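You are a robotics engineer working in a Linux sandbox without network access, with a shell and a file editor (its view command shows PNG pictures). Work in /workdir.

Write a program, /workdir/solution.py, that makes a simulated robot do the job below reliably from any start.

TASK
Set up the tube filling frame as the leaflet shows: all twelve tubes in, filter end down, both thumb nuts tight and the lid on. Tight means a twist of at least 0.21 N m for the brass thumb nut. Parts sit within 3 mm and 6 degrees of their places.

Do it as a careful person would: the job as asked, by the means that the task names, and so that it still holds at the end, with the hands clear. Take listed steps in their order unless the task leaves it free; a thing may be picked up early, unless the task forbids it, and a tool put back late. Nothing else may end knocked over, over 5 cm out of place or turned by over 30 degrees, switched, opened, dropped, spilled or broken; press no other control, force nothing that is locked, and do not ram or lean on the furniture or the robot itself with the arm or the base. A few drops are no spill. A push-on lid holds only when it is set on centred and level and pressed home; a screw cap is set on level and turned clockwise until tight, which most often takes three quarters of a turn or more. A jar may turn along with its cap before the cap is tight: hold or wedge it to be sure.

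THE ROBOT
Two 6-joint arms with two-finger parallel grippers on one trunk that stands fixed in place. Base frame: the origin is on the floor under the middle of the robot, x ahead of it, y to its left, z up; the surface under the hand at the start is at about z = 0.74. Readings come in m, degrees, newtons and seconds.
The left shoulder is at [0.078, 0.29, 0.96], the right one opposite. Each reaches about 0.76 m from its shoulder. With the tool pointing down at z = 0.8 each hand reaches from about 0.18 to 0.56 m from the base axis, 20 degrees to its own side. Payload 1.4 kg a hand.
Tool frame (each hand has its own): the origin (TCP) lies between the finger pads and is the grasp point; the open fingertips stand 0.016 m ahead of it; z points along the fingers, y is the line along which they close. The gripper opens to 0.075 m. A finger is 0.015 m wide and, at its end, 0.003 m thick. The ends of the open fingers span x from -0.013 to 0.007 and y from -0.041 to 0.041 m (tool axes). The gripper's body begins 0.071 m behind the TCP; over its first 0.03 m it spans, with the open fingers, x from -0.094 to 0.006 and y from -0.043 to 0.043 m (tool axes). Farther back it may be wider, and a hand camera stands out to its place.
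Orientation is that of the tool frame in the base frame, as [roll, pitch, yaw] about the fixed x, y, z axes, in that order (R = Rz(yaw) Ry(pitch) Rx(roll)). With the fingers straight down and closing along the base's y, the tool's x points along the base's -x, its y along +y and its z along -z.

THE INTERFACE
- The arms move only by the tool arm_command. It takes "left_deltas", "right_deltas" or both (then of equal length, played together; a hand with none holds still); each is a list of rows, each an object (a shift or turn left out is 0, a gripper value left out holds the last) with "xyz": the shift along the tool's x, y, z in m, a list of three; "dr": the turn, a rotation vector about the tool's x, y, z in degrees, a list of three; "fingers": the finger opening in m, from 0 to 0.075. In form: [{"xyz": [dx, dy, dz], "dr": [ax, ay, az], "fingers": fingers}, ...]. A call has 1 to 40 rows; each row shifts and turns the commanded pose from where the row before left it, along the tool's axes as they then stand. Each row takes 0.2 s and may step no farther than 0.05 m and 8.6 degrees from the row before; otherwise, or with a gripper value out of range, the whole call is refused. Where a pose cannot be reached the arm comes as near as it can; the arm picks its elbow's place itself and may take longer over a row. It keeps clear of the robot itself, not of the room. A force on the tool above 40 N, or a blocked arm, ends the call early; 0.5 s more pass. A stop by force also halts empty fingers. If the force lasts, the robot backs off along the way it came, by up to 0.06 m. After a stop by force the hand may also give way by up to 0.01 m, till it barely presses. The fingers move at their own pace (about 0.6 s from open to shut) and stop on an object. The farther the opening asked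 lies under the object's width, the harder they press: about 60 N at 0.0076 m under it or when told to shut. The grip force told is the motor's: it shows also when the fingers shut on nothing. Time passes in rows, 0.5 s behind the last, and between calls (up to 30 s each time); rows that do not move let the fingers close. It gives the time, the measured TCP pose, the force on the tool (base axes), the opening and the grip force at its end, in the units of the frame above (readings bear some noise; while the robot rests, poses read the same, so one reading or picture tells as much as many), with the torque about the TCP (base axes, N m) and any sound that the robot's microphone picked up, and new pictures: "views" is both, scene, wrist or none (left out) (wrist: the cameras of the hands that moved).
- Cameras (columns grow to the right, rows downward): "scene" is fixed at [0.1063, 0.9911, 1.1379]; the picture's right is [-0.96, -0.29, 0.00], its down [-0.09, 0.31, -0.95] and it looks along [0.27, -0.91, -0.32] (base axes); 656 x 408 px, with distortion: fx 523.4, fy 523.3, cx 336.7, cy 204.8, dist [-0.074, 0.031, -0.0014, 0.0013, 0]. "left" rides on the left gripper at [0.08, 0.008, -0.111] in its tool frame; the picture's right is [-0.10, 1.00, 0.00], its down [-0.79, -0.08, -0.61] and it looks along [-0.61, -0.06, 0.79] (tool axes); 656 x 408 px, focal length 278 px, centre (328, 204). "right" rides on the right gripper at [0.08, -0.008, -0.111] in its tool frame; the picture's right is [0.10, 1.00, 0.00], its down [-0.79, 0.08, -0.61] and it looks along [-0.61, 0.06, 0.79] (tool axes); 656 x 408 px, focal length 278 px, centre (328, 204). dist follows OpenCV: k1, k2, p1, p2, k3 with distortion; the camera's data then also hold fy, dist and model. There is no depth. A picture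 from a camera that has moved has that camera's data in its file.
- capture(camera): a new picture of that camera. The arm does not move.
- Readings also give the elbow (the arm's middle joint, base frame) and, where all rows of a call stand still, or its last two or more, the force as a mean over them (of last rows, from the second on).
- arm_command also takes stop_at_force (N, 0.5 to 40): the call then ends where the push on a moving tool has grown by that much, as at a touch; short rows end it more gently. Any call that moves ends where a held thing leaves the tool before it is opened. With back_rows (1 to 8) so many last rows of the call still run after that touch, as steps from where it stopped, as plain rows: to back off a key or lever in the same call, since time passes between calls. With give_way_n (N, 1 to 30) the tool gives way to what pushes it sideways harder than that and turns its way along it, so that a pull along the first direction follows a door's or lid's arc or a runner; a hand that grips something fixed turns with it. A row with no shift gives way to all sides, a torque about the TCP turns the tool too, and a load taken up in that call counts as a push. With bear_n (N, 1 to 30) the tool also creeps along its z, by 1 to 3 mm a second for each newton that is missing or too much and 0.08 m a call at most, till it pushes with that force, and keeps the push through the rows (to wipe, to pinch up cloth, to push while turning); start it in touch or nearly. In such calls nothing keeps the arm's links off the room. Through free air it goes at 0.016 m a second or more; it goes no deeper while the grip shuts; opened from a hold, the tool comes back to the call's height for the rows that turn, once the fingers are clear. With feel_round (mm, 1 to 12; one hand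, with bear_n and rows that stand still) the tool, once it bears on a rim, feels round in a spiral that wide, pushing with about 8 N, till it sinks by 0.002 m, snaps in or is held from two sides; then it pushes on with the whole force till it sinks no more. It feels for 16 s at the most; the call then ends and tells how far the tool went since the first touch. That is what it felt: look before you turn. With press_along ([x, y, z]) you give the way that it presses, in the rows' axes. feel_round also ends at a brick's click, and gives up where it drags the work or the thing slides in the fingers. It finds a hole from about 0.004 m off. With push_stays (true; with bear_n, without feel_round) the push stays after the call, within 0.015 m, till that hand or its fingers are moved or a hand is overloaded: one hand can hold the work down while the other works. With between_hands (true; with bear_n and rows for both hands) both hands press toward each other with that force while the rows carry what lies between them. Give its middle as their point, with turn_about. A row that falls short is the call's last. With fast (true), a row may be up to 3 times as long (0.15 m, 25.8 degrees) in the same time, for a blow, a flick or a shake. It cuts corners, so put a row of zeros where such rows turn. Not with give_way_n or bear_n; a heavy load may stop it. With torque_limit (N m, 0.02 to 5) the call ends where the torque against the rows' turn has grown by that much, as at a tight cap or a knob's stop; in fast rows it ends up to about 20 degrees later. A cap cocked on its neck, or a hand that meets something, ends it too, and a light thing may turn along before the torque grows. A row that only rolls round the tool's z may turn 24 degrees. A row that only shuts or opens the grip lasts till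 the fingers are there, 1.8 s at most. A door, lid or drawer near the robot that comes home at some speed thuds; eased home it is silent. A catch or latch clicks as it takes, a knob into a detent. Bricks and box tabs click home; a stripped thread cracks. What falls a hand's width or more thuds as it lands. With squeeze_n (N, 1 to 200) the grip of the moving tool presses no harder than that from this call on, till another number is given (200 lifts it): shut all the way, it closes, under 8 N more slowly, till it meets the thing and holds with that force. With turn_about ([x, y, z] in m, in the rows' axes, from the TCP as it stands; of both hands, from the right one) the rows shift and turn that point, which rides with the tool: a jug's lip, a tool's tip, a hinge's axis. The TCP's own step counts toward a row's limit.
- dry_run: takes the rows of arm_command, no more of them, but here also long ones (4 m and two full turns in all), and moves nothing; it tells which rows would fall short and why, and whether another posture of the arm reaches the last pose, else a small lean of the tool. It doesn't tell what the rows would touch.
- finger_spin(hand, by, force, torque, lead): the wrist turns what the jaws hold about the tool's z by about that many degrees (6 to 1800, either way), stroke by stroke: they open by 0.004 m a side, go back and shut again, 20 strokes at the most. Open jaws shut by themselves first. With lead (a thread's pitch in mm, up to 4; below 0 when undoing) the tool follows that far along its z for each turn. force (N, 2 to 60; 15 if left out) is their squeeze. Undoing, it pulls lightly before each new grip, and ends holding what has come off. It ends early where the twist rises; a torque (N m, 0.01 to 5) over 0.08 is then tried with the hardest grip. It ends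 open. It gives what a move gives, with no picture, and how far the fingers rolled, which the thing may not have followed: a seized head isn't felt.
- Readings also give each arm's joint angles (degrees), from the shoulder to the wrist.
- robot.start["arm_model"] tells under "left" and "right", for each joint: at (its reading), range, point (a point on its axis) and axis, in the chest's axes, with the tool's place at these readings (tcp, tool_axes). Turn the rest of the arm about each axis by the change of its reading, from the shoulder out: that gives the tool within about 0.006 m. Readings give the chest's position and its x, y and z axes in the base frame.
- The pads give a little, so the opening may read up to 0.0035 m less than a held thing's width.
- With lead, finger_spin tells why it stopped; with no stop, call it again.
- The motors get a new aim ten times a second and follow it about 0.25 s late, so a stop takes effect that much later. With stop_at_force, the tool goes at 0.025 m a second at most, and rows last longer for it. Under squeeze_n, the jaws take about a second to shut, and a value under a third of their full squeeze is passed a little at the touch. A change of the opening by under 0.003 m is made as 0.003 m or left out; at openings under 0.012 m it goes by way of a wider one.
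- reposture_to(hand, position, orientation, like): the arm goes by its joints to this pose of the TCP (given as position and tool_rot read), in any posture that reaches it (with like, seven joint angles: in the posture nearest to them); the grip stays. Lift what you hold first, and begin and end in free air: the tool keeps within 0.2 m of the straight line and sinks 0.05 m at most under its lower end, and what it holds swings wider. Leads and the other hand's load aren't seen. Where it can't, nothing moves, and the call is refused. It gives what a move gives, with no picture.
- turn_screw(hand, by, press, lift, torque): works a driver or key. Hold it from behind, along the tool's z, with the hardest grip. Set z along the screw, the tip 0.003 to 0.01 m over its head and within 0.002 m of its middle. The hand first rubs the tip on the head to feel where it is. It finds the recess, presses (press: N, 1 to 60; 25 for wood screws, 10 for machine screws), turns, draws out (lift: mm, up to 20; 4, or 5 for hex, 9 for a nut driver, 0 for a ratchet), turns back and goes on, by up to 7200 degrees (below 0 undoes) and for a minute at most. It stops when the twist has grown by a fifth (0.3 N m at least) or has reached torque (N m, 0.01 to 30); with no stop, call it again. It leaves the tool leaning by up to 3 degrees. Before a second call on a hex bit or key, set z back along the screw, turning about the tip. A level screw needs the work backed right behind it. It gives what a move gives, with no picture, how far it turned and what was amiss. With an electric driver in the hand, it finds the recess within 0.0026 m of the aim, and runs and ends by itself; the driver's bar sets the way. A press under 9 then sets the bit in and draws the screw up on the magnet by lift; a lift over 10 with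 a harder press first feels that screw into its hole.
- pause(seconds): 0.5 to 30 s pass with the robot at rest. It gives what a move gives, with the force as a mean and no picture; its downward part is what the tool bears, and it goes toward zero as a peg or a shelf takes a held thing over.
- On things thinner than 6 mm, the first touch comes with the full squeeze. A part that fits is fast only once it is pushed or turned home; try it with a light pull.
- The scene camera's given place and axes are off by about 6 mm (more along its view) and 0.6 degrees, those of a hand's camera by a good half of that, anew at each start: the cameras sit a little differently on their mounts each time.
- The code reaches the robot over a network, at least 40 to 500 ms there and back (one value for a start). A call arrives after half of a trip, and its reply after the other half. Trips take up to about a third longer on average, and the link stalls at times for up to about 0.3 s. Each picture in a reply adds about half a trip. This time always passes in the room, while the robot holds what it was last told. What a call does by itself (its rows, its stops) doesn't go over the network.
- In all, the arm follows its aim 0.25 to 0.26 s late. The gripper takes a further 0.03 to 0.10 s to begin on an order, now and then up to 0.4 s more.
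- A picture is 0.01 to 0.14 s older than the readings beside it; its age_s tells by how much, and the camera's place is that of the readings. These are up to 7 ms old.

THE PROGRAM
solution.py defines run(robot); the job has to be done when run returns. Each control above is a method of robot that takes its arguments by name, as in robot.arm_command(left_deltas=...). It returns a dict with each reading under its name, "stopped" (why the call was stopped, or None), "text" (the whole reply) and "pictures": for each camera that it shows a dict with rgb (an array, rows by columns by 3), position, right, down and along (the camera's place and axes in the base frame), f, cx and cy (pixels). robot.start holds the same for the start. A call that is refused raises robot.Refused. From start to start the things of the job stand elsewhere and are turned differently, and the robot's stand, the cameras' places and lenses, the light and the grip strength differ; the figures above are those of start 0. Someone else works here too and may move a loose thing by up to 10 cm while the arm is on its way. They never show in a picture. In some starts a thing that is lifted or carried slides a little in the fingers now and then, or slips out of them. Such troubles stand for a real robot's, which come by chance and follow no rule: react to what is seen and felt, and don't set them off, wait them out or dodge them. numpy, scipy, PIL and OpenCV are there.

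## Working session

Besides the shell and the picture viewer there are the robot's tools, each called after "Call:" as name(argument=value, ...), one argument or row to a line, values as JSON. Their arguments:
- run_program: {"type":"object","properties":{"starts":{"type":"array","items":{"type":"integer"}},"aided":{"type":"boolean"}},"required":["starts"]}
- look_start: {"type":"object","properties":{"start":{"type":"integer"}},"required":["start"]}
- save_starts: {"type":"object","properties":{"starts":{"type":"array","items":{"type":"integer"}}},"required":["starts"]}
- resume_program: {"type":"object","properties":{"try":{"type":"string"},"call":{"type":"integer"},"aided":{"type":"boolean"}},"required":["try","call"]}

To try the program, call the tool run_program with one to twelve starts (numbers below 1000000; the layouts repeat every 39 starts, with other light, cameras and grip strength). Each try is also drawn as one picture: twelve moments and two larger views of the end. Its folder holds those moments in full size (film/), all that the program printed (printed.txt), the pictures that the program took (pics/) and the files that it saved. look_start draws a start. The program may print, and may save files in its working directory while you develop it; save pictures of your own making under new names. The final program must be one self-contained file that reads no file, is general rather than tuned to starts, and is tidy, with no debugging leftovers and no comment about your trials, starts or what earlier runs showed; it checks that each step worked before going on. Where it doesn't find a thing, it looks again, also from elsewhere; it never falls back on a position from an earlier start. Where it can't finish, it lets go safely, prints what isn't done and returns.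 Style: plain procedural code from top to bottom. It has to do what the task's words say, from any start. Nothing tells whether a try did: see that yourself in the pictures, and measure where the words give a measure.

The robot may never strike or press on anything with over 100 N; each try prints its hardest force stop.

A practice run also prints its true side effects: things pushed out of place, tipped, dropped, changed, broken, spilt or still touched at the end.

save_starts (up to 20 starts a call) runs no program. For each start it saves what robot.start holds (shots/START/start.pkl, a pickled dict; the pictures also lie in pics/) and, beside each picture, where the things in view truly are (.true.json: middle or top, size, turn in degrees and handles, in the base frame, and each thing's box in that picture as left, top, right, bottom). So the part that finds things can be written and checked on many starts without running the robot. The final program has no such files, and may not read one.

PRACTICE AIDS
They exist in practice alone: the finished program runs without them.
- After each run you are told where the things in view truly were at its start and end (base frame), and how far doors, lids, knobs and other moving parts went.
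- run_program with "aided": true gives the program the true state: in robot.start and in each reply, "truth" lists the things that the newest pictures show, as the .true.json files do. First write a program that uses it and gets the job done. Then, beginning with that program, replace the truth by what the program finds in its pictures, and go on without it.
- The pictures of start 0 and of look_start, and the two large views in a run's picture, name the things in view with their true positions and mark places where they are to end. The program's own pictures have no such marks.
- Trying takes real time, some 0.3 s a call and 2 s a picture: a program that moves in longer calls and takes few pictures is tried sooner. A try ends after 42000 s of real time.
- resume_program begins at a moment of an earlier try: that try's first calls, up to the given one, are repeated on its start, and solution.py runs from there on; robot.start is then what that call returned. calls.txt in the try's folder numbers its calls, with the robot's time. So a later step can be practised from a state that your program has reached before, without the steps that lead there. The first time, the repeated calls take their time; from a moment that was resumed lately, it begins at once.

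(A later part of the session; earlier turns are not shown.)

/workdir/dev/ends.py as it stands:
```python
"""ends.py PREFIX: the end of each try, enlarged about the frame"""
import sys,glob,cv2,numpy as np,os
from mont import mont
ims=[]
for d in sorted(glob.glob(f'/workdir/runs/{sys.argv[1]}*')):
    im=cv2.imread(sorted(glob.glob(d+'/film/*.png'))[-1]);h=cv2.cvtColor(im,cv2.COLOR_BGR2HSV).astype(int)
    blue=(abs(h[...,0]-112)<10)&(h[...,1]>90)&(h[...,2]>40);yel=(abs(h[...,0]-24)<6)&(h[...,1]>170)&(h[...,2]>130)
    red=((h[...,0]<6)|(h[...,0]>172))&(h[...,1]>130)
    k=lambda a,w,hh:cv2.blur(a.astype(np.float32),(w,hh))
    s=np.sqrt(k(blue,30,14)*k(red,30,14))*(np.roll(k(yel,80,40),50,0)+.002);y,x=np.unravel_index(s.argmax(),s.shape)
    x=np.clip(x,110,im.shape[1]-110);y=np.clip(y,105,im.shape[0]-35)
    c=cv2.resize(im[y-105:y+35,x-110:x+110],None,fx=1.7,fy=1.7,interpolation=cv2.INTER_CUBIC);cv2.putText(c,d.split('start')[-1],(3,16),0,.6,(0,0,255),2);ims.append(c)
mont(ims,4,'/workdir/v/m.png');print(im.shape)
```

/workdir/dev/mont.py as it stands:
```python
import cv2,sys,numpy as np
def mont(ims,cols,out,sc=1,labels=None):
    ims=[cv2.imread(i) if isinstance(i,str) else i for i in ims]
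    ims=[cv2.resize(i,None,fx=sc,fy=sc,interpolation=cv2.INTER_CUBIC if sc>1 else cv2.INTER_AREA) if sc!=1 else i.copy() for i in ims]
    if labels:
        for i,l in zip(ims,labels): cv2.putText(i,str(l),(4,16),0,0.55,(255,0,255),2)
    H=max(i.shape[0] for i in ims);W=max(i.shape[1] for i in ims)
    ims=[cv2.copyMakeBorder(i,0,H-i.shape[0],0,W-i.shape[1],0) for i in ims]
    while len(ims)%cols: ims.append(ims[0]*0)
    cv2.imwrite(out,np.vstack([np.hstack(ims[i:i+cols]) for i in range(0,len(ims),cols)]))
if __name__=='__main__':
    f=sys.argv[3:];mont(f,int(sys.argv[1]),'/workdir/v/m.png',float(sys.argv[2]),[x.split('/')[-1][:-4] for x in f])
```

Call:
run_program(
  starts=[1367,1370,1373,1376,1379,1382,1385,1388,1391,1395,1398,1402],
)

```text
start 1367: the program ran to its end; ended at 1621 s after 658 calls; force stops 0; side effects: none; picture: runs/071_start1367/film.png
truly, at the start (base frame, m): filling frame base middle [0.384, 0.164, 0.816], turned 88.0 degrees; red rubber pad middle [0.585, 0.437, 0.744], turned -89.0 degrees; white tube block middle [0.504, 0.476, 0.755], turned -90.0 degrees; cork-tipped tube middle [0.387, 0.513, 0.796], turned -113.0 degrees; cork-tipped tube middle [0.374, 0.483, 0.796], turned -113.0 degrees; cork-tipped tube middle [0.361, 0.454, 0.796], turned -113.0 degrees; cork-tipped tube middle [0.349, 0.424, 0.796], turned -113.0 degrees; cork-tipped tube middle [0.336, 0.395, 0.796], turned -113.0 degrees; cork-tipped tube middle [0.324, 0.366, 0.796], turned -113.0 degrees; cork-tipped tube middle [0.354, 0.527, 0.796], turned -113.0 degrees; cork-tipped tube middle [0.341, 0.497, 0.796], turned -113.0 degrees; cork-tipped tube middle [0.328, 0.468, 0.796], turned -113.0 degrees; cork-tipped tube middle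 [0.316, 0.439, 0.796], turned -113.0 degrees; cork-tipped tube middle [0.303, 0.409, 0.796], turned -113.0 degrees; cork-tipped tube middle [0.291, 0.38, 0.796], turned -113.0 degrees; black sleeve middle [0.433, -0.268, 0.775], turned -169.0 degrees
truly, at the end (base frame, m): filling frame base middle [0.363, 0.08, 0.816], turned 86.0 degrees; red rubber pad middle [0.363, 0.08, 0.76], turned 86.0 degrees; white tube block middle [0.362, 0.08, 0.779], turned 86.0 degrees; cork-tipped tube middle [0.353, 0.151, 0.814], turned -154.0 degrees; cork-tipped tube middle [0.381, 0.149, 0.814], turned -124.0 degrees; cork-tipped tube middle [0.379, 0.121, 0.814], turned -169.0 degrees; cork-tipped tube middle [0.377, 0.093, 0.814], turned -139.0 degrees; cork-tipped tube middle [0.345, 0.039, 0.814], turned -138.0 degrees; cork-tipped tube middle [0.343, 0.011, 0.814], turned -94.0 degrees; cork-tipped tube middle [0.351, 0.123, 0.814], turned -168.0 degrees; cork-tipped tube middle [0.349, 0.095, 0.814], turned 176.0 degrees; cork-tipped tube middle [0.347, 0.067, 0.814], turned 176.0 degrees; cork-tipped tube middle [0.375, 0.065, 0.814], turned 92.0 degrees; cork-tipped tube middle [0.374, 0.037, 0.814], turned 86.0 degrees; cork-tipped tube middle [0.371, 0.009, 0.814], turned -139.0 degrees; black sleeve middle [0.371, 0.192, 0.829], turned -116.0 degrees
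Trying again: the nut doesn't sit in the hand as it should

start 1370: the program ran to its end; ended at 1689 s after 798 calls; force stops 0; side effects: none; picture: runs/071_start1370/film.png
truly, at the start (base frame, m): filling frame base middle [0.531, 0.081, 0.816], turned -166.0 degrees; red rubber pad middle [0.657, 0.51, 0.744], turned 90.0 degrees; white tube block middle [0.504, 0.439, 0.755], turned -101.0 degrees; cork-tipped tube middle [0.398, 0.521, 0.796], turned -97.0 degrees; cork-tipped tube middle [0.394, 0.489, 0.796], turned -97.0 degrees; cork-tipped tube middle [0.39, 0.458, 0.796], turned -97.0 degrees; cork-tipped tube middle [0.386, 0.426, 0.796], turned -97.0 degrees; cork-tipped tube middle [0.382, 0.394, 0.796], turned -97.0 degrees; cork-tipped tube middle [0.378, 0.362, 0.796], turned -97.0 degrees; cork-tipped tube middle [0.362, 0.526, 0.796], turned -97.0 degrees; cork-tipped tube middle [0.358, 0.494, 0.796], turned -97.0 degrees; cork-tipped tube middle [0.354, 0.462, 0.796], turned -97.0 degrees; cork-tipped tube middle [0.35, 0.43, 0.796], turned -97.0 degrees; cork-tipped tube middle [0.346, 0.399, 0.796], turned -97.0 degrees; cork-tipped tube middle [0.342, 0.367, 0.796], turned -97.0 degrees; black sleeve middle [0.429, 0.202, 0.775], turned -142.0 degrees
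truly, at the end (base frame, m): filling frame base middle [0.411, 0.098, 0.816], turned -172.0 degrees; red rubber pad middle [0.411, 0.098, 0.76], turned 8.0 degrees; white tube block middle [0.41, 0.099, 0.779], turned -172.0 degrees; cork-tipped tube middle [0.339, 0.103, 0.814], turned 142.0 degrees; cork-tipped tube middle [0.343, 0.076, 0.814], turned -97.0 degrees; cork-tipped tube middle [0.371, 0.079, 0.814], turned -97.0 degrees; cork-tipped tube middle [0.399, 0.083, 0.814], turned -97.0 degrees; cork-tipped tube middle [0.426, 0.086, 0.814], turned -126.0 degrees; cork-tipped tube middle [0.45, 0.118, 0.814], turned -126.0 degrees; cork-tipped tube middle [0.367, 0.107, 0.814], turned -158.0 degrees; cork-tipped tube middle [0.395, 0.111, 0.814], turned -89.0 degrees; cork-tipped tube middle [0.423, 0.114, 0.814], turned -84.0 degrees; cork-tipped tube middle [0.454, 0.09, 0.814], turned -97.0 degrees; cork-tipped tube middle [0.478, 0.122, 0.814], turned -128.0 degrees; cork-tipped tube middle [0.482, 0.094, 0.814], turned -130.0 degrees; black sleeve middle [0.3, 0.084, 0.829], turned -161.0 degrees
Trying again: stopped in row 8 (left hand): the held thing left the tool; the commanded pose is now the measured one

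start 1373: the program ran to its end; ended at 1825 s after 920 calls; force stops 0; side effects: none; picture: runs/071_start1373/film.png
truly, at the start (base frame, m): filling frame base middle [0.533, -0.073, 0.816], turned 169.0 degrees; red rubber pad middle [0.642, 0.139, 0.744], turned 100.0 degrees; white tube block middle [0.498, 0.454, 0.755], turned -101.0 degrees; cork-tipped tube middle [0.408, 0.265, 0.796], turned -90.0 degrees; cork-tipped tube middle [0.408, 0.233, 0.796], turned -90.0 degrees; cork-tipped tube middle [0.408, 0.201, 0.796], turned -90.0 degrees; cork-tipped tube middle [0.408, 0.169, 0.796], turned -90.0 degrees; cork-tipped tube middle [0.408, 0.137, 0.796], turned -90.0 degrees; cork-tipped tube middle [0.408, 0.105, 0.796], turned -90.0 degrees; cork-tipped tube middle [0.372, 0.265, 0.796], turned -90.0 degrees; cork-tipped tube middle [0.372, 0.233, 0.796], turned -90.0 degrees; cork-tipped tube middle [0.372, 0.201, 0.796], turned -90.0 degrees; cork-tipped tube middle [0.372, 0.169, 0.796], turned -90.0 degrees; cork-tipped tube middle [0.372, 0.137, 0.796], turned -90.0 degrees; cork-tipped tube middle [0.372, 0.105, 0.796], turned -90.0 degrees; black sleeve middle [0.463, -0.213, 0.775], turned 173.0 degrees
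truly, at the end (base frame, m): filling frame base middle [0.425, -0.014, 0.816], turned -152.0 degrees; red rubber pad middle [0.425, -0.014, 0.76], turned -152.0 degrees; white tube block middle [0.424, -0.014, 0.779], turned 28.0 degrees; cork-tipped tube middle [0.419, -0.033, 0.814], turned -136.0 degrees; cork-tipped tube middle [0.394, -0.046, 0.814], turned -122.0 degrees; cork-tipped tube middle [0.37, -0.059, 0.814], turned -92.0 degrees; cork-tipped tube middle [0.405, -0.008, 0.814], turned -143.0 degrees; cork-tipped tube middle [0.38, -0.021, 0.814], turned -137.0 degrees; cork-tipped tube middle [0.356, -0.035, 0.814], turned -122.0 degrees; cork-tipped tube middle [0.492, 0.007, 0.814], turned -122.0 degrees; cork-tipped tube middle [0.468, -0.006, 0.814], turned -138.0 degrees; cork-tipped tube middle [0.443, -0.019, 0.814], turned -123.0 degrees; cork-tipped tube middle [0.479, 0.032, 0.814], turned -160.0 degrees; cork-tipped tube middle [0.455, 0.018, 0.814], turned -137.0 degrees; cork-tipped tube middle [0.43, 0.005, 0.814], turned -122.0 degrees; black sleeve middle [0.326, -0.067, 0.829], turned -152.0 degrees
Trying again: the left hand has met something
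Trying again: the left hand has met something

start 1376: the program ran to its end; ended at 2336 s after 994 calls; force stops 0; side effects: none; picture: runs/071_start1376/film.png
truly, at the start (base frame, m): filling frame base middle [0.521, 0.052, 0.816], turned -173.0 degrees; red rubber pad middle [0.61, 0.256, 0.744], turned -68.0 degrees; white tube block middle [0.486, 0.369, 0.755], turned -90.0 degrees; cork-tipped tube middle [0.403, 0.434, 0.796], turned -93.0 degrees; cork-tipped tube middle [0.402, 0.402, 0.796], turned -93.0 degrees; cork-tipped tube middle [0.4, 0.37, 0.796], turned -93.0 degrees; cork-tipped tube middle [0.398, 0.338, 0.796], turned -93.0 degrees; cork-tipped tube middle [0.396, 0.306, 0.796], turned -93.0 degrees; cork-tipped tube middle [0.395, 0.274, 0.796], turned -93.0 degrees; cork-tipped tube middle [0.367, 0.436, 0.796], turned -93.0 degrees; cork-tipped tube middle [0.366, 0.404, 0.796], turned -93.0 degrees; cork-tipped tube middle [0.364, 0.372, 0.796], turned -93.0 degrees; cork-tipped tube middle [0.362, 0.34, 0.796], turned -93.0 degrees; cork-tipped tube middle [0.361, 0.308, 0.796], turned -93.0 degrees; cork-tipped tube middle [0.359, 0.276, 0.796], turned -93.0 degrees; black sleeve middle [0.382, -0.231, 0.775], turned 75.0 degrees
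truly, at the end (base frame, m): filling frame base middle [0.414, 0.057, 0.816], turned -147.0 degrees; red rubber pad middle [0.414, 0.057, 0.76], turned 33.0 degrees; white tube block middle [0.414, 0.057, 0.779], turned 33.0 degrees; cork-tipped tube middle [0.348, 0.03, 0.814], turned -176.0 degrees; cork-tipped tube middle [0.371, 0.046, 0.814], turned -162.0 degrees; cork-tipped tube middle [0.394, 0.061, 0.814], turned -147.0 degrees; cork-tipped tube middle [0.363, 0.007, 0.814], turned -70.0 degrees; cork-tipped tube middle [0.418, 0.076, 0.814], turned -146.0 degrees; cork-tipped tube middle [0.387, 0.023, 0.814], turned -132.0 degrees; cork-tipped tube middle [0.442, 0.092, 0.814], turned -132.0 degrees; cork-tipped tube middle [0.433, 0.053, 0.814], turned -86.0 degrees; cork-tipped tube middle [0.465, 0.107, 0.814], turned -146.0 degrees; cork-tipped tube middle [0.457, 0.069, 0.814], turned -86.0 degrees; cork-tipped tube middle [0.48, 0.084, 0.814], turned -117.0 degrees; black sleeve middle [0.32, -0.004, 0.829], turned 112.0 degrees; black sleeve middle [0.508, 0.118, 0.829], turned -120.0 degrees
Trying again: the nut doesn't sit in the hand as it should
Trying again: the nut doesn't sit in the hand as it should
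Trying again: the nut doesn't sit in the hand as it should
Trying again: stopped in row 5 (right hand): the held thing left the tool; the commanded pose is now the measured one

start 1379: the program ran to its end; ended at 2201 s after 858 calls; force stops 0; side effects: none; picture: runs/071_start1379/film.png
truly, at the start (base frame, m): filling frame base middle [0.59, 0.1, 0.816], turned -105.0 degrees; red rubber pad middle [0.779, 0.487, 0.744], turned 137.0 degrees; white tube block middle [0.593, 0.438, 0.755], turned -84.0 degrees; cork-tipped tube middle [0.47, 0.469, 0.796], turned -79.0 degrees; cork-tipped tube middle [0.477, 0.438, 0.796], turned -79.0 degrees; cork-tipped tube middle [0.483, 0.406, 0.796], turned -79.0 degrees; cork-tipped tube middle [0.489, 0.375, 0.796], turned -79.0 degrees; cork-tipped tube middle [0.495, 0.344, 0.796], turned -79.0 degrees; cork-tipped tube middle [0.502, 0.312, 0.796], turned -79.0 degrees; cork-tipped tube middle [0.435, 0.462, 0.796], turned -79.0 degrees; cork-tipped tube middle [0.441, 0.431, 0.796], turned -79.0 degrees; cork-tipped tube middle [0.448, 0.399, 0.796], turned -79.0 degrees; cork-tipped tube middle [0.454, 0.368, 0.796], turned -79.0 degrees; cork-tipped tube middle [0.46, 0.337, 0.796], turned -79.0 degrees; cork-tipped tube middle [0.466, 0.305, 0.796], turned -79.0 degrees; black sleeve middle [0.507, -0.151, 0.775], turned -138.0 degrees
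truly, at the end (base frame, m): filling frame base middle [0.421, 0.055, 0.816], turned -92.0 degrees; red rubber pad middle [0.421, 0.054, 0.76], turned 88.0 degrees; white tube block middle [0.421, 0.054, 0.779], turned 88.0 degrees; cork-tipped tube middle [0.409, 0.125, 0.814], turned -122.0 degrees; cork-tipped tube middle [0.437, 0.124, 0.814], turned -96.0 degrees; cork-tipped tube middle [0.436, 0.096, 0.814], turned -167.0 degrees; cork-tipped tube middle [0.406, 0.041, 0.814], turned 179.0 degrees; cork-tipped tube middle [0.407, 0.069, 0.814], turned -94.0 degrees; cork-tipped tube middle [0.408, 0.097, 0.814], turned -91.0 degrees; cork-tipped tube middle [0.435, 0.068, 0.814], turned -137.0 degrees; cork-tipped tube middle [0.434, 0.04, 0.814], turned -123.0 degrees; cork-tipped tube middle [0.433, 0.012, 0.814], turned -175.0 degrees; cork-tipped tube middle [0.432, -0.016, 0.814], turned -137.0 degrees; cork-tipped tube middle [0.404, -0.015, 0.814], turned -92.0 degrees; cork-tipped tube middle [0.406, 0.013, 0.814], turned 179.0 degrees; black sleeve middle [0.417, -0.057, 0.829], turned -137.0 degrees

start 1382: the program ran to its end; ended at 2053 s after 877 calls; force stops 0; side effects: none; picture: runs/071_start1382/film.png
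truly, at the start (base frame, m): filling frame base middle [0.516, -0.107, 0.816], turned 71.0 degrees; red rubber pad middle [0.669, 0.322, 0.744], turned -73.0 degrees; white tube block middle [0.543, 0.267, 0.755], turned -90.0 degrees; cork-tipped tube middle [0.422, 0.339, 0.796], turned -72.0 degrees; cork-tipped tube middle [0.431, 0.309, 0.796], turned -72.0 degrees; cork-tipped tube middle [0.441, 0.278, 0.796], turned -72.0 degrees; cork-tipped tube middle [0.451, 0.248, 0.796], turned -72.0 degrees; cork-tipped tube middle [0.46, 0.217, 0.796], turned -72.0 degrees; cork-tipped tube middle [0.47, 0.187, 0.796], turned -72.0 degrees; cork-tipped tube middle [0.387, 0.328, 0.796], turned -72.0 degrees; cork-tipped tube middle [0.397, 0.298, 0.796], turned -72.0 degrees; cork-tipped tube middle [0.407, 0.267, 0.796], turned -72.0 degrees; cork-tipped tube middle [0.416, 0.237, 0.796], turned -72.0 degrees; cork-tipped tube middle [0.426, 0.206, 0.796], turned -72.0 degrees; cork-tipped tube middle [0.436, 0.176, 0.796], turned -72.0 degrees; black sleeve middle [0.559, 0.099, 0.775], turned 119.0 degrees
truly, at the end (base frame, m): filling frame base middle [0.427, -0.072, 0.816], turned 107.0 degrees; red rubber pad middle [0.426, -0.072, 0.76], turned -73.0 degrees; white tube block middle [0.427, -0.073, 0.779], turned 107.0 degrees; cork-tipped tube middle [0.417, -0.09, 0.814], turned -133.0 degrees; cork-tipped tube middle [0.409, -0.063, 0.814], turned -168.0 degrees; cork-tipped tube middle [0.393, -0.009, 0.814], turned -102.0 degrees; cork-tipped tube middle [0.46, -0.135, 0.814], turned -118.0 degrees; cork-tipped tube middle [0.434, -0.144, 0.814], turned -134.0 degrees; cork-tipped tube middle [0.425, -0.117, 0.814], turned -149.0 degrees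; cork-tipped tube middle [0.401, -0.036, 0.814], turned -88.0 degrees; black sleeve middle [0.459, -0.179, 0.829], turned 80.0 degrees; black sleeve middle [0.394, 0.035, 0.829], turned -58.0 degrees; funnel tray middle [0.427, -0.072, 0.877], turned -73.0 degrees; yellow lid middle [0.426, -0.072, 0.897], turned 107.0 degrees; brass thumb nut middle [0.459, -0.179, 0.889], turned 33.0 degrees; brass thumb nut middle [0.394, 0.035, 0.889], turned 130.0 degrees

start 1385: the program ran to its end; ended at 2216 s after 994 calls; force stops 0; side effects: none; picture: runs/071_start1385/film.png
truly, at the start (base frame, m): filling frame base middle [0.613, 0.108, 0.816], turned -174.0 degrees; red rubber pad middle [0.657, 0.412, 0.744], turned 106.0 degrees; white tube block middle [0.547, 0.213, 0.755], turned 179.0 degrees; cork-tipped tube middle [0.464, 0.492, 0.796], turned -76.0 degrees; cork-tipped tube middle [0.472, 0.461, 0.796], turned -76.0 degrees; cork-tipped tube middle [0.48, 0.43, 0.796], turned -76.0 degrees; cork-tipped tube middle [0.488, 0.399, 0.796], turned -76.0 degrees; cork-tipped tube middle [0.496, 0.368, 0.796], turned -76.0 degrees; cork-tipped tube middle [0.504, 0.337, 0.796], turned -76.0 degrees; cork-tipped tube middle [0.429, 0.484, 0.796], turned -76.0 degrees; cork-tipped tube middle [0.437, 0.453, 0.796], turned -76.0 degrees; cork-tipped tube middle [0.445, 0.422, 0.796], turned -76.0 degrees; cork-tipped tube middle [0.453, 0.391, 0.796], turned -76.0 degrees; cork-tipped tube middle [0.461, 0.36, 0.796], turned -76.0 degrees; cork-tipped tube middle [0.469, 0.329, 0.796], turned -76.0 degrees; black sleeve middle [0.419, 0.071, 0.775], turned -29.0 degrees
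truly, at the end (base frame, m): filling frame base middle [0.413, 0.063, 0.816], turned -92.0 degrees; red rubber pad middle [0.413, 0.063, 0.76], turned -92.0 degrees; white tube block middle [0.413, 0.063, 0.779], turned 88.0 degrees; cork-tipped tube middle [0.401, 0.133, 0.814], turned -122.0 degrees; cork-tipped tube middle [0.429, 0.133, 0.814], turned -167.0 degrees; cork-tipped tube middle [0.398, 0.05, 0.814], turned -91.0 degrees; cork-tipped tube middle [0.399, 0.077, 0.814], turned -107.0 degrees; cork-tipped tube middle [0.4, 0.105, 0.814], turned -107.0 degrees; cork-tipped tube middle [0.427, 0.076, 0.814], turned -116.0 degrees; cork-tipped tube middle [0.427, 0.048, 0.814], turned -167.0 degrees; cork-tipped tube middle [0.425, 0.021, 0.814], turned -168.0 degrees; cork-tipped tube middle [0.424, -0.008, 0.814], turned -132.0 degrees; cork-tipped tube middle [0.396, -0.007, 0.814], turned -92.0 degrees; cork-tipped tube middle [0.397, 0.021, 0.814], turned -92.0 degrees; black sleeve middle [0.416, 0.175, 0.829], turned -20.0 degrees; black sleeve middle [0.408, -0.049, 0.829], turned 140.0 degrees
Trying again: stopped in row 5 (left hand): the held thing left the tool; the commanded pose is now the measured one
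Trying again: stopped in row 11 (left hand): the held thing left the tool; the commanded pose is now the measured one
Trying again: the right hand has met something
Trying again: stopped in row 8 (right hand): the held thing left the tool; the commanded pose is now the measured one

start 1388: the program ran to its end; ended at 1638 s after 778 calls; force stops 0; side effects: none; picture: runs/071_start1388/film.png
truly, at the start (base frame, m): filling frame base middle [0.364, -0.036, 0.816], turned 172.0 degrees; red rubber pad middle [0.584, 0.262, 0.744], turned 90.0 degrees; white tube block middle [0.456, 0.254, 0.755], turned -96.0 degrees; cork-tipped tube middle [0.325, 0.27, 0.796], turned -89.0 degrees; cork-tipped tube middle [0.326, 0.238, 0.796], turned -89.0 degrees; cork-tipped tube middle [0.327, 0.206, 0.796], turned -89.0 degrees; cork-tipped tube middle [0.327, 0.174, 0.796], turned -89.0 degrees; cork-tipped tube middle [0.328, 0.142, 0.796], turned -89.0 degrees; cork-tipped tube middle [0.328, 0.11, 0.796], turned -89.0 degrees; cork-tipped tube middle [0.289, 0.27, 0.796], turned -89.0 degrees; cork-tipped tube middle [0.29, 0.238, 0.796], turned -89.0 degrees; cork-tipped tube middle [0.291, 0.206, 0.796], turned -89.0 degrees; cork-tipped tube middle [0.291, 0.174, 0.796], turned -89.0 degrees; cork-tipped tube middle [0.292, 0.142, 0.796], turned -89.0 degrees; cork-tipped tube middle [0.292, 0.11, 0.796], turned -89.0 degrees; black sleeve middle [0.365, -0.305, 0.775], turned 100.0 degrees
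truly, at the end (base frame, m): filling frame base middle [0.364, -0.036, 0.816], turned 172.0 degrees; red rubber pad middle [0.365, -0.037, 0.76], turned 172.0 degrees; white tube block middle [0.364, -0.037, 0.779], turned 172.0 degrees; cork-tipped tube middle [0.376, -0.052, 0.814], turned -113.0 degrees; cork-tipped tube middle [0.38, -0.025, 0.814], turned -114.0 degrees; cork-tipped tube middle [0.352, -0.021, 0.814], turned -97.0 degrees; cork-tipped tube middle [0.321, -0.045, 0.814], turned -113.0 degrees; cork-tipped tube middle [0.324, -0.017, 0.814], turned -98.0 degrees; cork-tipped tube middle [0.296, -0.014, 0.814], turned -98.0 degrees; cork-tipped tube middle [0.432, -0.059, 0.814], turned -53.0 degrees; cork-tipped tube middle [0.435, -0.032, 0.814], turned -172.0 degrees; cork-tipped tube middle [0.403, -0.056, 0.814], turned -113.0 degrees; cork-tipped tube middle [0.407, -0.028, 0.814], turned -114.0 degrees; cork-tipped tube middle [0.348, -0.049, 0.814], turned -168.0 degrees; cork-tipped tube middle [0.292, -0.041, 0.814], turned -113.0 degrees; black sleeve middle [0.253, -0.021, 0.829], turned 160.0 degrees
Trying again: stopped in row 5 (right hand): the held thing left the tool; the commanded pose is now the measured one
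Trying again: stopped in row 8 (right hand): the held thing left the tool; the commanded pose is now the measured one
Trying again: the nut doesn't sit in the hand as it should

start 1391: the program ran to its end; ended at 1868 s after 792 calls; force stops 0; side effects: none; picture: runs/071_start1391/film.png
truly, at the start (base frame, m): filling frame base middle [0.588, 0.237, 0.816], turned 171.0 degrees; red rubber pad middle [0.725, 0.497, 0.744], turned 62.0 degrees; white tube block middle [0.549, 0.469, 0.755], turned -92.0 degrees; cork-tipped tube middle [0.471, 0.521, 0.796], turned -93.0 degrees; cork-tipped tube middle [0.469, 0.489, 0.796], turned -93.0 degrees; cork-tipped tube middle [0.468, 0.457, 0.796], turned -93.0 degrees; cork-tipped tube middle [0.466, 0.425, 0.796], turned -93.0 degrees; cork-tipped tube middle [0.465, 0.393, 0.796], turned -93.0 degrees; cork-tipped tube middle [0.463, 0.361, 0.796], turned -93.0 degrees; cork-tipped tube middle [0.435, 0.522, 0.796], turned -93.0 degrees; cork-tipped tube middle [0.433, 0.49, 0.796], turned -93.0 degrees; cork-tipped tube middle [0.432, 0.458, 0.796], turned -93.0 degrees; cork-tipped tube middle [0.43, 0.426, 0.796], turned -93.0 degrees; cork-tipped tube middle [0.429, 0.395, 0.796], turned -93.0 degrees; cork-tipped tube middle [0.427, 0.363, 0.796], turned -93.0 degrees; black sleeve middle [0.579, 0.117, 0.775], turned 46.0 degrees
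truly, at the end (base frame, m): filling frame base middle [0.352, 0.129, 0.816], turned -93.0 degrees; red rubber pad middle [0.352, 0.13, 0.76], turned -93.0 degrees; white tube block middle [0.352, 0.13, 0.779], turned 87.0 degrees; cork-tipped tube middle [0.341, 0.2, 0.814], turned -156.0 degrees; cork-tipped tube middle [0.34, 0.173, 0.814], turned -108.0 degrees; cork-tipped tube middle [0.339, 0.145, 0.814], turned -95.0 degrees; cork-tipped tube middle [0.337, 0.117, 0.814], turned -102.0 degrees; cork-tipped tube middle [0.367, 0.143, 0.814], turned -121.0 degrees; cork-tipped tube middle [0.336, 0.089, 0.814], turned -107.0 degrees; cork-tipped tube middle [0.369, 0.199, 0.814], turned -94.0 degrees; cork-tipped tube middle [0.368, 0.171, 0.814], turned -109.0 degrees; cork-tipped tube middle [0.365, 0.115, 0.814], turned -167.0 degrees; cork-tipped tube middle [0.334, 0.061, 0.814], turned -105.0 degrees; black sleeve middle [0.358, 0.241, 0.829], turned 36.0 degrees; black sleeve middle [0.346, 0.018, 0.829], turned 134.0 degrees; funnel tray middle [0.352, 0.129, 0.877], turned 87.0 degrees
Trying again: the left hand has met something
Trying again: the nut doesn't sit in the hand as it should

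start 1395: the program ran to its end; ended at 1854 s after 871 calls; force stops 0; side effects: none; picture: runs/071_start1395/film.png
truly, at the start (base frame, m): filling frame base middle [0.512, -0.001, 0.816], turned -100.0 degrees; red rubber pad middle [0.658, 0.271, 0.744], turned 78.0 degrees; white tube block middle [0.517, 0.344, 0.755], turned -103.0 degrees; cork-tipped tube middle [0.364, 0.344, 0.796], turned -80.0 degrees; cork-tipped tube middle [0.37, 0.313, 0.796], turned -80.0 degrees; cork-tipped tube middle [0.375, 0.281, 0.796], turned -80.0 degrees; cork-tipped tube middle [0.381, 0.25, 0.796], turned -80.0 degrees; cork-tipped tube middle [0.387, 0.218, 0.796], turned -80.0 degrees; cork-tipped tube middle [0.393, 0.187, 0.796], turned -80.0 degrees; cork-tipped tube middle [0.328, 0.338, 0.796], turned -80.0 degrees; cork-tipped tube middle [0.334, 0.306, 0.796], turned -80.0 degrees; cork-tipped tube middle [0.34, 0.275, 0.796], turned -80.0 degrees; cork-tipped tube middle [0.346, 0.243, 0.796], turned -80.0 degrees; cork-tipped tube middle [0.352, 0.212, 0.796], turned -80.0 degrees; cork-tipped tube middle [0.357, 0.18, 0.796], turned -80.0 degrees; black sleeve middle [0.354, 0.01, 0.775], turned 116.0 degrees
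truly, at the end (base frame, m): filling frame base middle [0.427, 0.054, 0.816], turned -146.0 degrees; red rubber pad middle [0.428, 0.053, 0.76], turned 34.0 degrees; white tube block middle [0.428, 0.053, 0.779], turned 34.0 degrees; cork-tipped tube middle [0.454, 0.088, 0.814], turned -130.0 degrees; cork-tipped tube middle [0.401, 0.018, 0.814], turned -80.0 degrees; cork-tipped tube middle [0.431, 0.073, 0.814], turned -131.0 degrees; cork-tipped tube middle [0.408, 0.057, 0.814], turned -145.0 degrees; cork-tipped tube middle [0.385, 0.041, 0.814], turned -115.0 degrees; cork-tipped tube middle [0.362, 0.025, 0.814], turned -131.0 degrees; cork-tipped tube middle [0.493, 0.081, 0.814], turned -117.0 degrees; cork-tipped tube middle [0.47, 0.065, 0.814], turned -116.0 degrees; cork-tipped tube middle [0.477, 0.104, 0.814], turned -148.0 degrees; cork-tipped tube middle [0.447, 0.049, 0.814], turned -73.0 degrees; cork-tipped tube middle [0.424, 0.033, 0.814], turned -64.0 degrees; cork-tipped tube middle [0.378, 0.002, 0.814], turned -59.0 degrees; black sleeve middle [0.335, -0.009, 0.829], turned 109.0 degrees
Trying again: the fingers met 0 mm instead of the nut
Trying again: stopped in row 8 (left hand): the force on the tool changed by as much as was asked; the commanded pose now lies on the row's line, as far along as the tool got

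start 1398: the program ran to its end; ended at 1813 s after 868 calls; force stops 0; side effects: none; picture: runs/071_start1398/film.png
truly, at the start (base frame, m): filling frame base middle [0.579, 0.064, 0.816], turned -57.0 degrees; red rubber pad middle [0.707, 0.434, 0.744], turned 97.0 degrees; white tube block middle [0.548, 0.442, 0.755], turned 70.0 degrees; cork-tipped tube middle [0.378, 0.432, 0.796], turned -71.0 degrees; cork-tipped tube middle [0.388, 0.401, 0.796], turned -71.0 degrees; cork-tipped tube middle [0.399, 0.371, 0.796], turned -71.0 degrees; cork-tipped tube middle [0.409, 0.341, 0.796], turned -71.0 degrees; cork-tipped tube middle [0.42, 0.311, 0.796], turned -71.0 degrees; cork-tipped tube middle [0.43, 0.281, 0.796], turned -71.0 degrees; cork-tipped tube middle [0.344, 0.42, 0.796], turned -71.0 degrees; cork-tipped tube middle [0.354, 0.39, 0.796], turned -71.0 degrees; cork-tipped tube middle [0.365, 0.359, 0.796], turned -71.0 degrees; cork-tipped tube middle [0.375, 0.329, 0.796], turned -71.0 degrees; cork-tipped tube middle [0.386, 0.299, 0.796], turned -71.0 degrees; cork-tipped tube middle [0.396, 0.269, 0.796], turned -71.0 degrees; black sleeve middle [0.652, -0.127, 0.775], turned 71.0 degrees
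truly, at the end (base frame, m): filling frame base middle [0.428, 0.083, 0.816], turned 16.0 degrees; red rubber pad middle [0.428, 0.083, 0.76], turned 16.0 degrees; white tube block middle [0.428, 0.084, 0.779], turned 16.0 degrees; cork-tipped tube middle [0.391, 0.058, 0.814], turned -104.0 degrees; cork-tipped tube middle [0.438, 0.101, 0.814], turned -151.0 degrees; cork-tipped tube middle [0.411, 0.093, 0.814], turned -150.0 degrees; cork-tipped tube middle [0.364, 0.051, 0.814], turned -104.0 degrees; cork-tipped tube middle [0.384, 0.086, 0.814], turned -145.0 degrees; cork-tipped tube middle [0.356, 0.078, 0.814], turned -119.0 degrees; cork-tipped tube middle [0.491, 0.116, 0.814], turned -149.0 degrees; cork-tipped tube middle [0.499, 0.089, 0.814], turned -119.0 degrees; cork-tipped tube middle [0.472, 0.082, 0.814], turned -105.0 degrees; cork-tipped tube middle [0.464, 0.108, 0.814], turned -90.0 degrees; cork-tipped tube middle [0.445, 0.074, 0.814], turned -89.0 degrees; cork-tipped tube middle [0.418, 0.066, 0.814], turned -92.0 degrees; black sleeve middle [0.535, 0.114, 0.829], turned 81.0 degrees

start 1402: the program ran to its end; ended at 1939 s after 833 calls; force stops 0; side effects: none; picture: runs/071_start1402/film.png
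truly, at the start (base frame, m): filling frame base middle [0.583, -0.071, 0.816], turned -128.0 degrees; red rubber pad middle [0.761, 0.199, 0.744], turned -96.0 degrees; white tube block middle [0.603, 0.253, 0.755], turned -96.0 degrees; cork-tipped tube middle [0.456, 0.296, 0.796], turned -83.0 degrees; cork-tipped tube middle [0.46, 0.265, 0.796], turned -83.0 degrees; cork-tipped tube middle [0.464, 0.233, 0.796], turned -83.0 degrees; cork-tipped tube middle [0.467, 0.201, 0.796], turned -83.0 degrees; cork-tipped tube middle [0.471, 0.169, 0.796], turned -83.0 degrees; cork-tipped tube middle [0.475, 0.138, 0.796], turned -83.0 degrees; cork-tipped tube middle [0.42, 0.292, 0.796], turned -83.0 degrees; cork-tipped tube middle [0.424, 0.26, 0.796], turned -83.0 degrees; cork-tipped tube middle [0.428, 0.229, 0.796], turned -83.0 degrees; cork-tipped tube middle [0.432, 0.197, 0.796], turned -83.0 degrees; cork-tipped tube middle [0.436, 0.165, 0.796], turned -83.0 degrees; cork-tipped tube middle [0.439, 0.133, 0.796], turned -83.0 degrees; black sleeve middle [0.415, -0.4, 0.775], turned -19.0 degrees
truly, at the end (base frame, m): filling frame base middle [0.411, -0.075, 0.816], turned -89.0 degrees; red rubber pad middle [0.411, -0.075, 0.76], turned -89.0 degrees; white tube block middle [0.411, -0.075, 0.779], turned 91.0 degrees; cork-tipped tube middle [0.397, -0.089, 0.814], turned -104.0 degrees; cork-tipped tube middle [0.397, -0.061, 0.814], turned -164.0 degrees; cork-tipped tube middle [0.424, -0.005, 0.814], turned -149.0 degrees; cork-tipped tube middle [0.396, -0.033, 0.814], turned -164.0 degrees; cork-tipped tube middle [0.396, -0.006, 0.814], turned -74.0 degrees; cork-tipped tube middle [0.426, -0.145, 0.814], turned -133.0 degrees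; cork-tipped tube middle [0.398, -0.145, 0.814], turned -135.0 degrees; cork-tipped tube middle [0.397, -0.117, 0.814], turned -164.0 degrees; cork-tipped tube middle [0.425, -0.089, 0.814], turned -104.0 degrees; cork-tipped tube middle [0.424, -0.033, 0.814], turned -149.0 degrees; black sleeve middle [0.412, -0.187, 0.829], turned 4.0 degrees; black sleeve middle [0.409, 0.037, 0.829], turned -83.0 degrees; funnel tray middle [0.411, -0.075, 0.877], turned -89.0 degrees
Trying again: the right arm can't reach there
```

```bash
cd /workdir; cd dev; export PYTHONPATH=.:$PYTHONPATH; python3 ends.py 071; cd ..; cmp solution.py dev/final_071.py && echo same; for d in runs/071_*; do echo "$d: $(grep -c 'Giving up' $d/printed.txt) give-ups, $(wc -l < $d/printed.txt) lines"; done; cat dev/t87.py; ls runs/071_start1367
```

```text
(400, 640, 3)
same
runs/071_start1367: 0 give-ups, 1 lines
runs/071_start1370: 0 give-ups, 1 lines
runs/071_start1373: 0 give-ups, 2 lines
runs/071_start1376: 0 give-ups, 4 lines
runs/071_start1379: 0 give-ups, 0 lines
runs/071_start1382: 0 give-ups, 0 lines
runs/071_start1385: 0 give-ups, 4 lines
runs/071_start1388: 0 give-ups, 3 lines
runs/071_start1391: 0 give-ups, 2 lines
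runs/071_start1395: 0 give-ups, 2 lines
runs/071_start1398: 0 give-ups, 0 lines
runs/071_start1402: 0 give-ups, 1 lines
"""per run: for each tube the best edge share in pictures after the sleeves; nut torques; the end heights"""
import sys,glob,os
from dbg import *
for d in sorted(glob.glob(f'/workdir/runs/{sys.argv[1]}*')):
    run=os.path.basename(d);L=open(d+'/trace.txt').read().split('\n')
    try: a=int([l for l in L if 'persist advance sleeve 2' in l][0].split()[1][1:])
    except IndexError: print(run,'unfinished');continue
    c=max(int(l.split()[1][1:]) for l in L if ' see ' in l);best={t:0 for t in m.TUBES}
    for n in range(a,c+1):
        v=snap(run,n);m.fit_all(v,['base']+m.TUBES)
        for t in m.TUBES: best[t]=max(best[t],v['shares'][t] or 0)
        if min(best.values())>.8: break
    firm=[' '.join(L[i+2].split("'")[1].split()[-3:]) for i,l in enumerate(L) if 'grip' in l and 'nut' in l and l.endswith('True') and "'" in L[i+2]]
    loadstate(run);print(run,f'least tube share {min(best.values()):.2f}',firm,[round(m.nut_gap(n),1) for n in m.NUTS],'lid',m.S['pose']['lid'][:3,3],flush=True)
calls.txt
film
film.png
pics
printed.txt
solution.py
```

View /workdir/v/m.png

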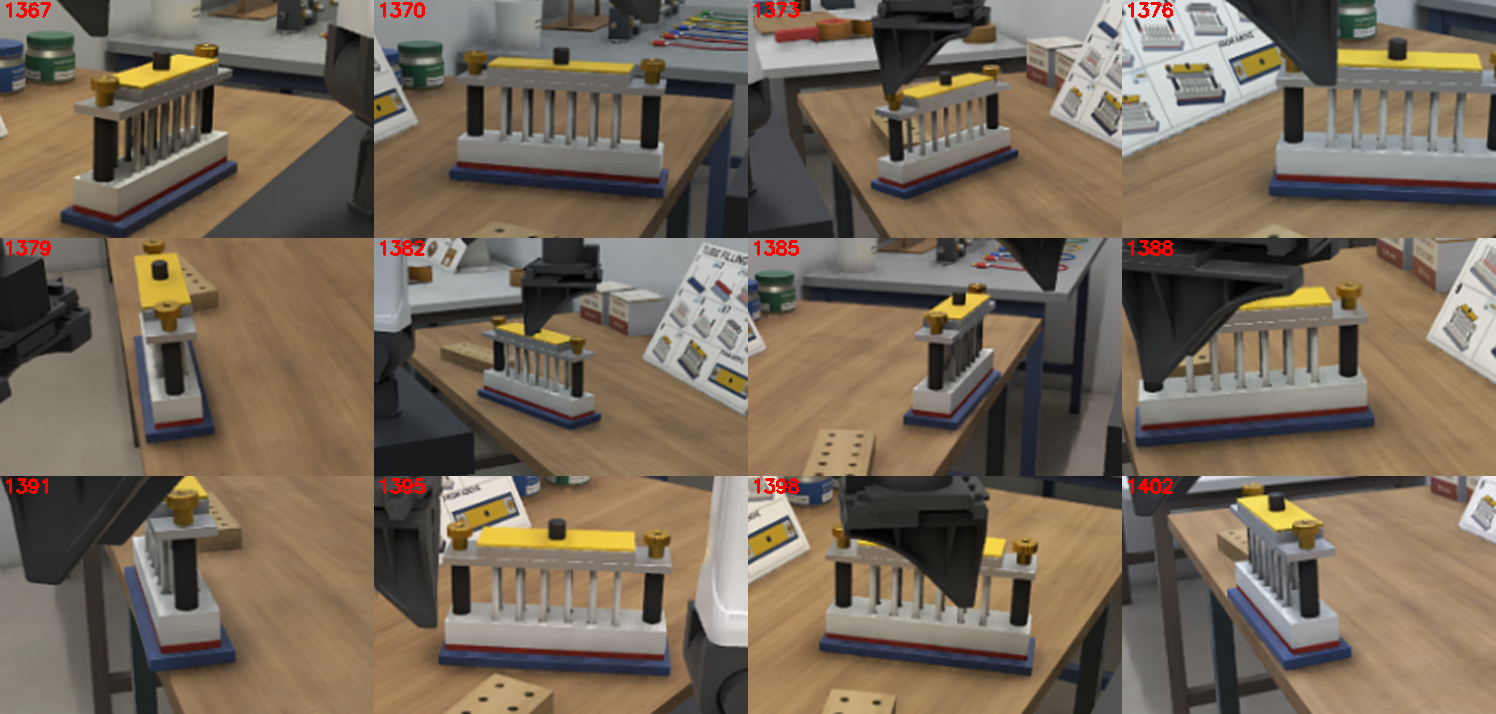

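```bash
cd /workdir; ls runs/071_start1376/pics | tail -6; tail -5 runs/071_start1376/calls.txt | cut -c1-260; grep -c . runs/071_start1376/calls.txt; grep -n "def tighten" -A48 solution.py; cd dev; export PYTHONPATH=.:$PYTHONPATH; python3 - <<'E'
import glob,cv2
from mont import mont
ims=[]
for d in sorted(glob.glob('/workdir/runs/071_*')):
    p=sorted([f for f in glob.glob(d+'/pics/*.png') if 'scene' not in f],key=lambda f:int(f.split('/')[-1].split('_')[0]))
    im=cv2.resize(cv2.imread(p[-1]),None,fx=.75,fy=.75,interpolation=cv2.INTER_AREA);cv2.putText(im,d.split('start')[-1]+' '+p[-1].split('/')[-1],(3,16),0,.6,(0,0,255),2);ims.append(im)
mont(ims,3,'/workdir/v/m2.png')
E
```

```text
997_right.json
997_right.png
998_left.json
998_left.png
999_right.json
999_right.png
990 2325.3 s arm_command
991 2326.9 s arm_command
992 2330.3 s arm_command
993 2331.6 s arm_command
994 2336.3 s arm_command
994
2527:def tighten(name):
2528-    """Screw a nut down, first putting it back if it has come off. Gives whether it is tight on the tray."""
2529-    if not advance(name):
2530-        return False
2531-    _, hand, tools = stroke_plan(name)
2532-    if hand is None:
2533-        raise RuntimeError("no hand can turn the nut")
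2534-    middle = len(tools) // 2
2535-    make_room(hand, upright(name) @ tools)
2536-    if not approach(hand, name, inverse(where(name)) @ upright(name) @ tools[middle], STROKE_OPENING):
2537-        return False
2538-    come_down(hand, upright(name) @ tools[middle])
2539-    friction, twists = run_down(hand, name, tools), [0]
2540-    for _ in range(2 + 80 // len(tools)):
2541-        twists = sorted(twists + stroke(hand, name, tools, friction + TWIST)[1])
2542-        if twists[-2] > friction + TWIST:
2543-            break
2544-    observe(swing(hand, name, tools, middle, look=True, rest=2))
2545-    rise(hand)
2546-    if twists[-2] < friction + LEAST_TWIST or nut_gap(name) > 2:
2547-        raise RuntimeError("the nut doesn't come tight")
2548-    return True
2549-
2550-
2551-def assemble(done):
2552-    """Do the leaflet's steps, and note each one that is done."""
2553-    if "survey" not in done:
2554-        survey()
2555-        done.append("survey")
2556-    for step in STEPS[len(done):]:
2557-        if step == "base":
2558-            persist(station_base)
2559-        elif step.startswith("tight"):
2560-            persist(tighten, step[6:])
2561-        else:
2562-            persist(advance, next_tube() if kind(step) == "tube" else step)
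2563-        done.append(step)
2564-
2565-
2566-def withdraw(hand):
2567-    """Set down what a hand still holds, and take it away from the work."""
2568-    free_hand(hand)
2569-    set_down_strays(children(OTHER[hand]))
2570-    park(hand)
2571-
2572-
2573-STEPS = ["survey", "base", "pad", "block"] + TUBES + SLEEVES + ["tray"] + NUTS + ["tight " + n for n in NUTS] + ["lid"]
2574-
2575-
```

View /workdir/v/m2.png

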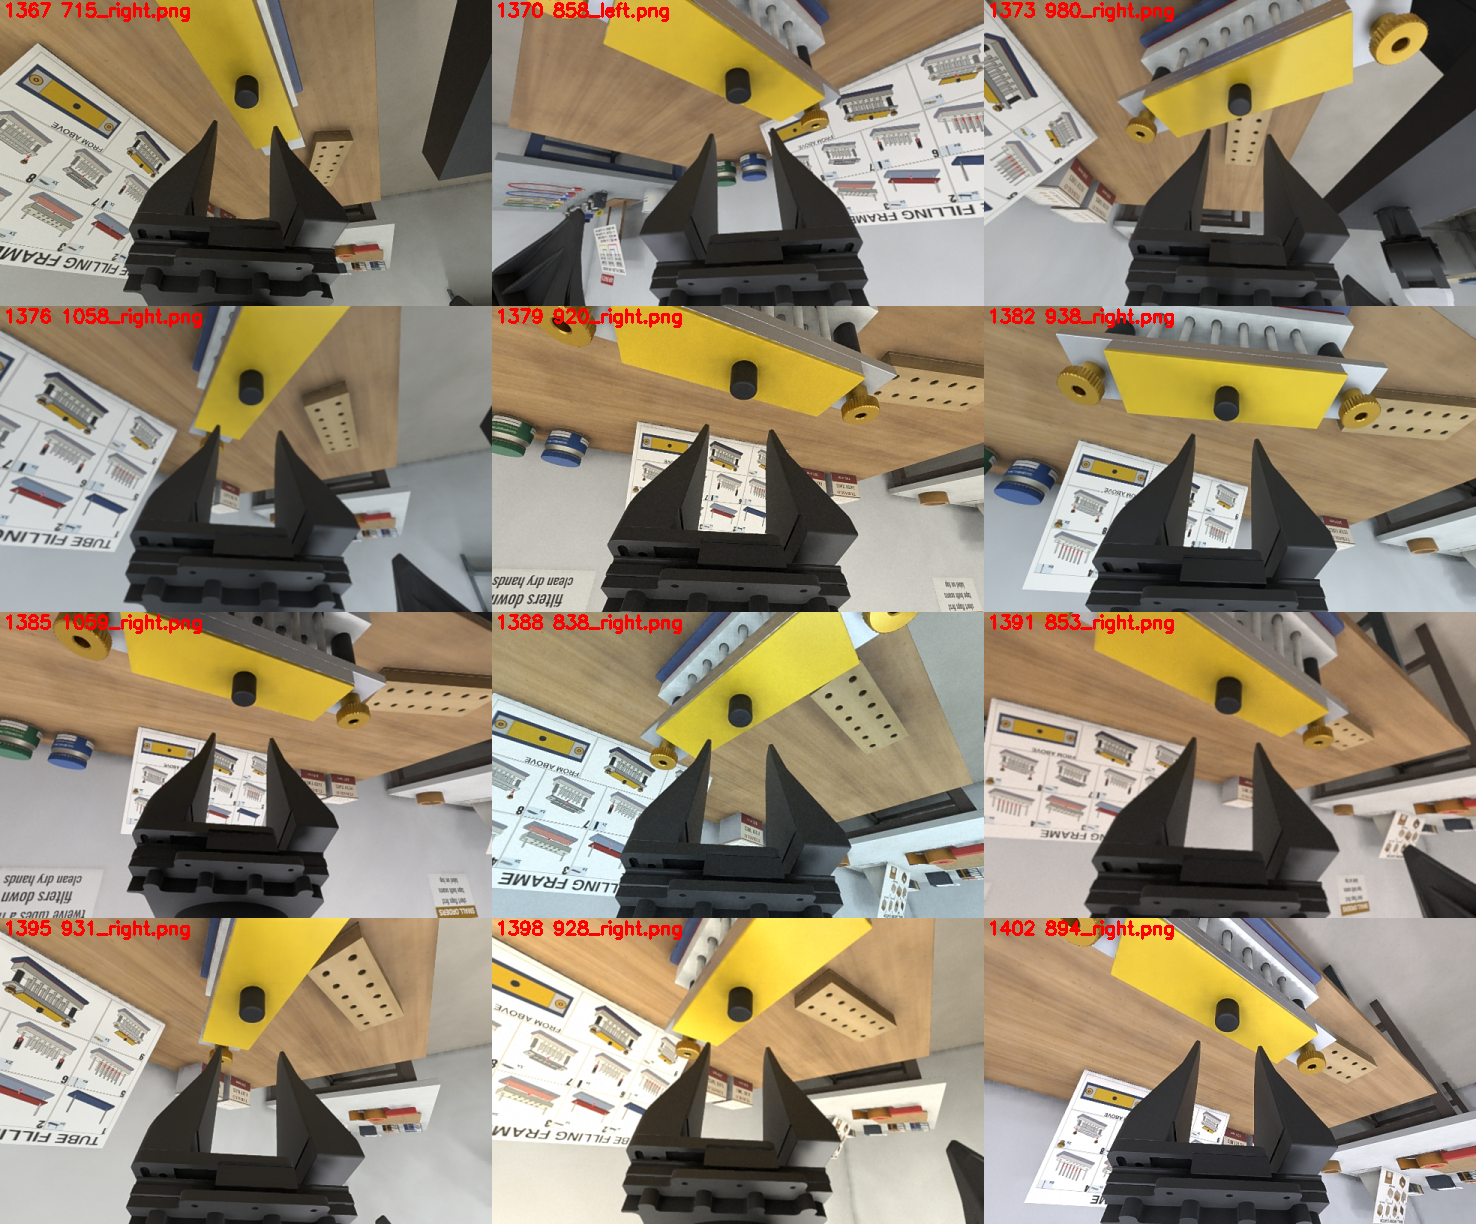

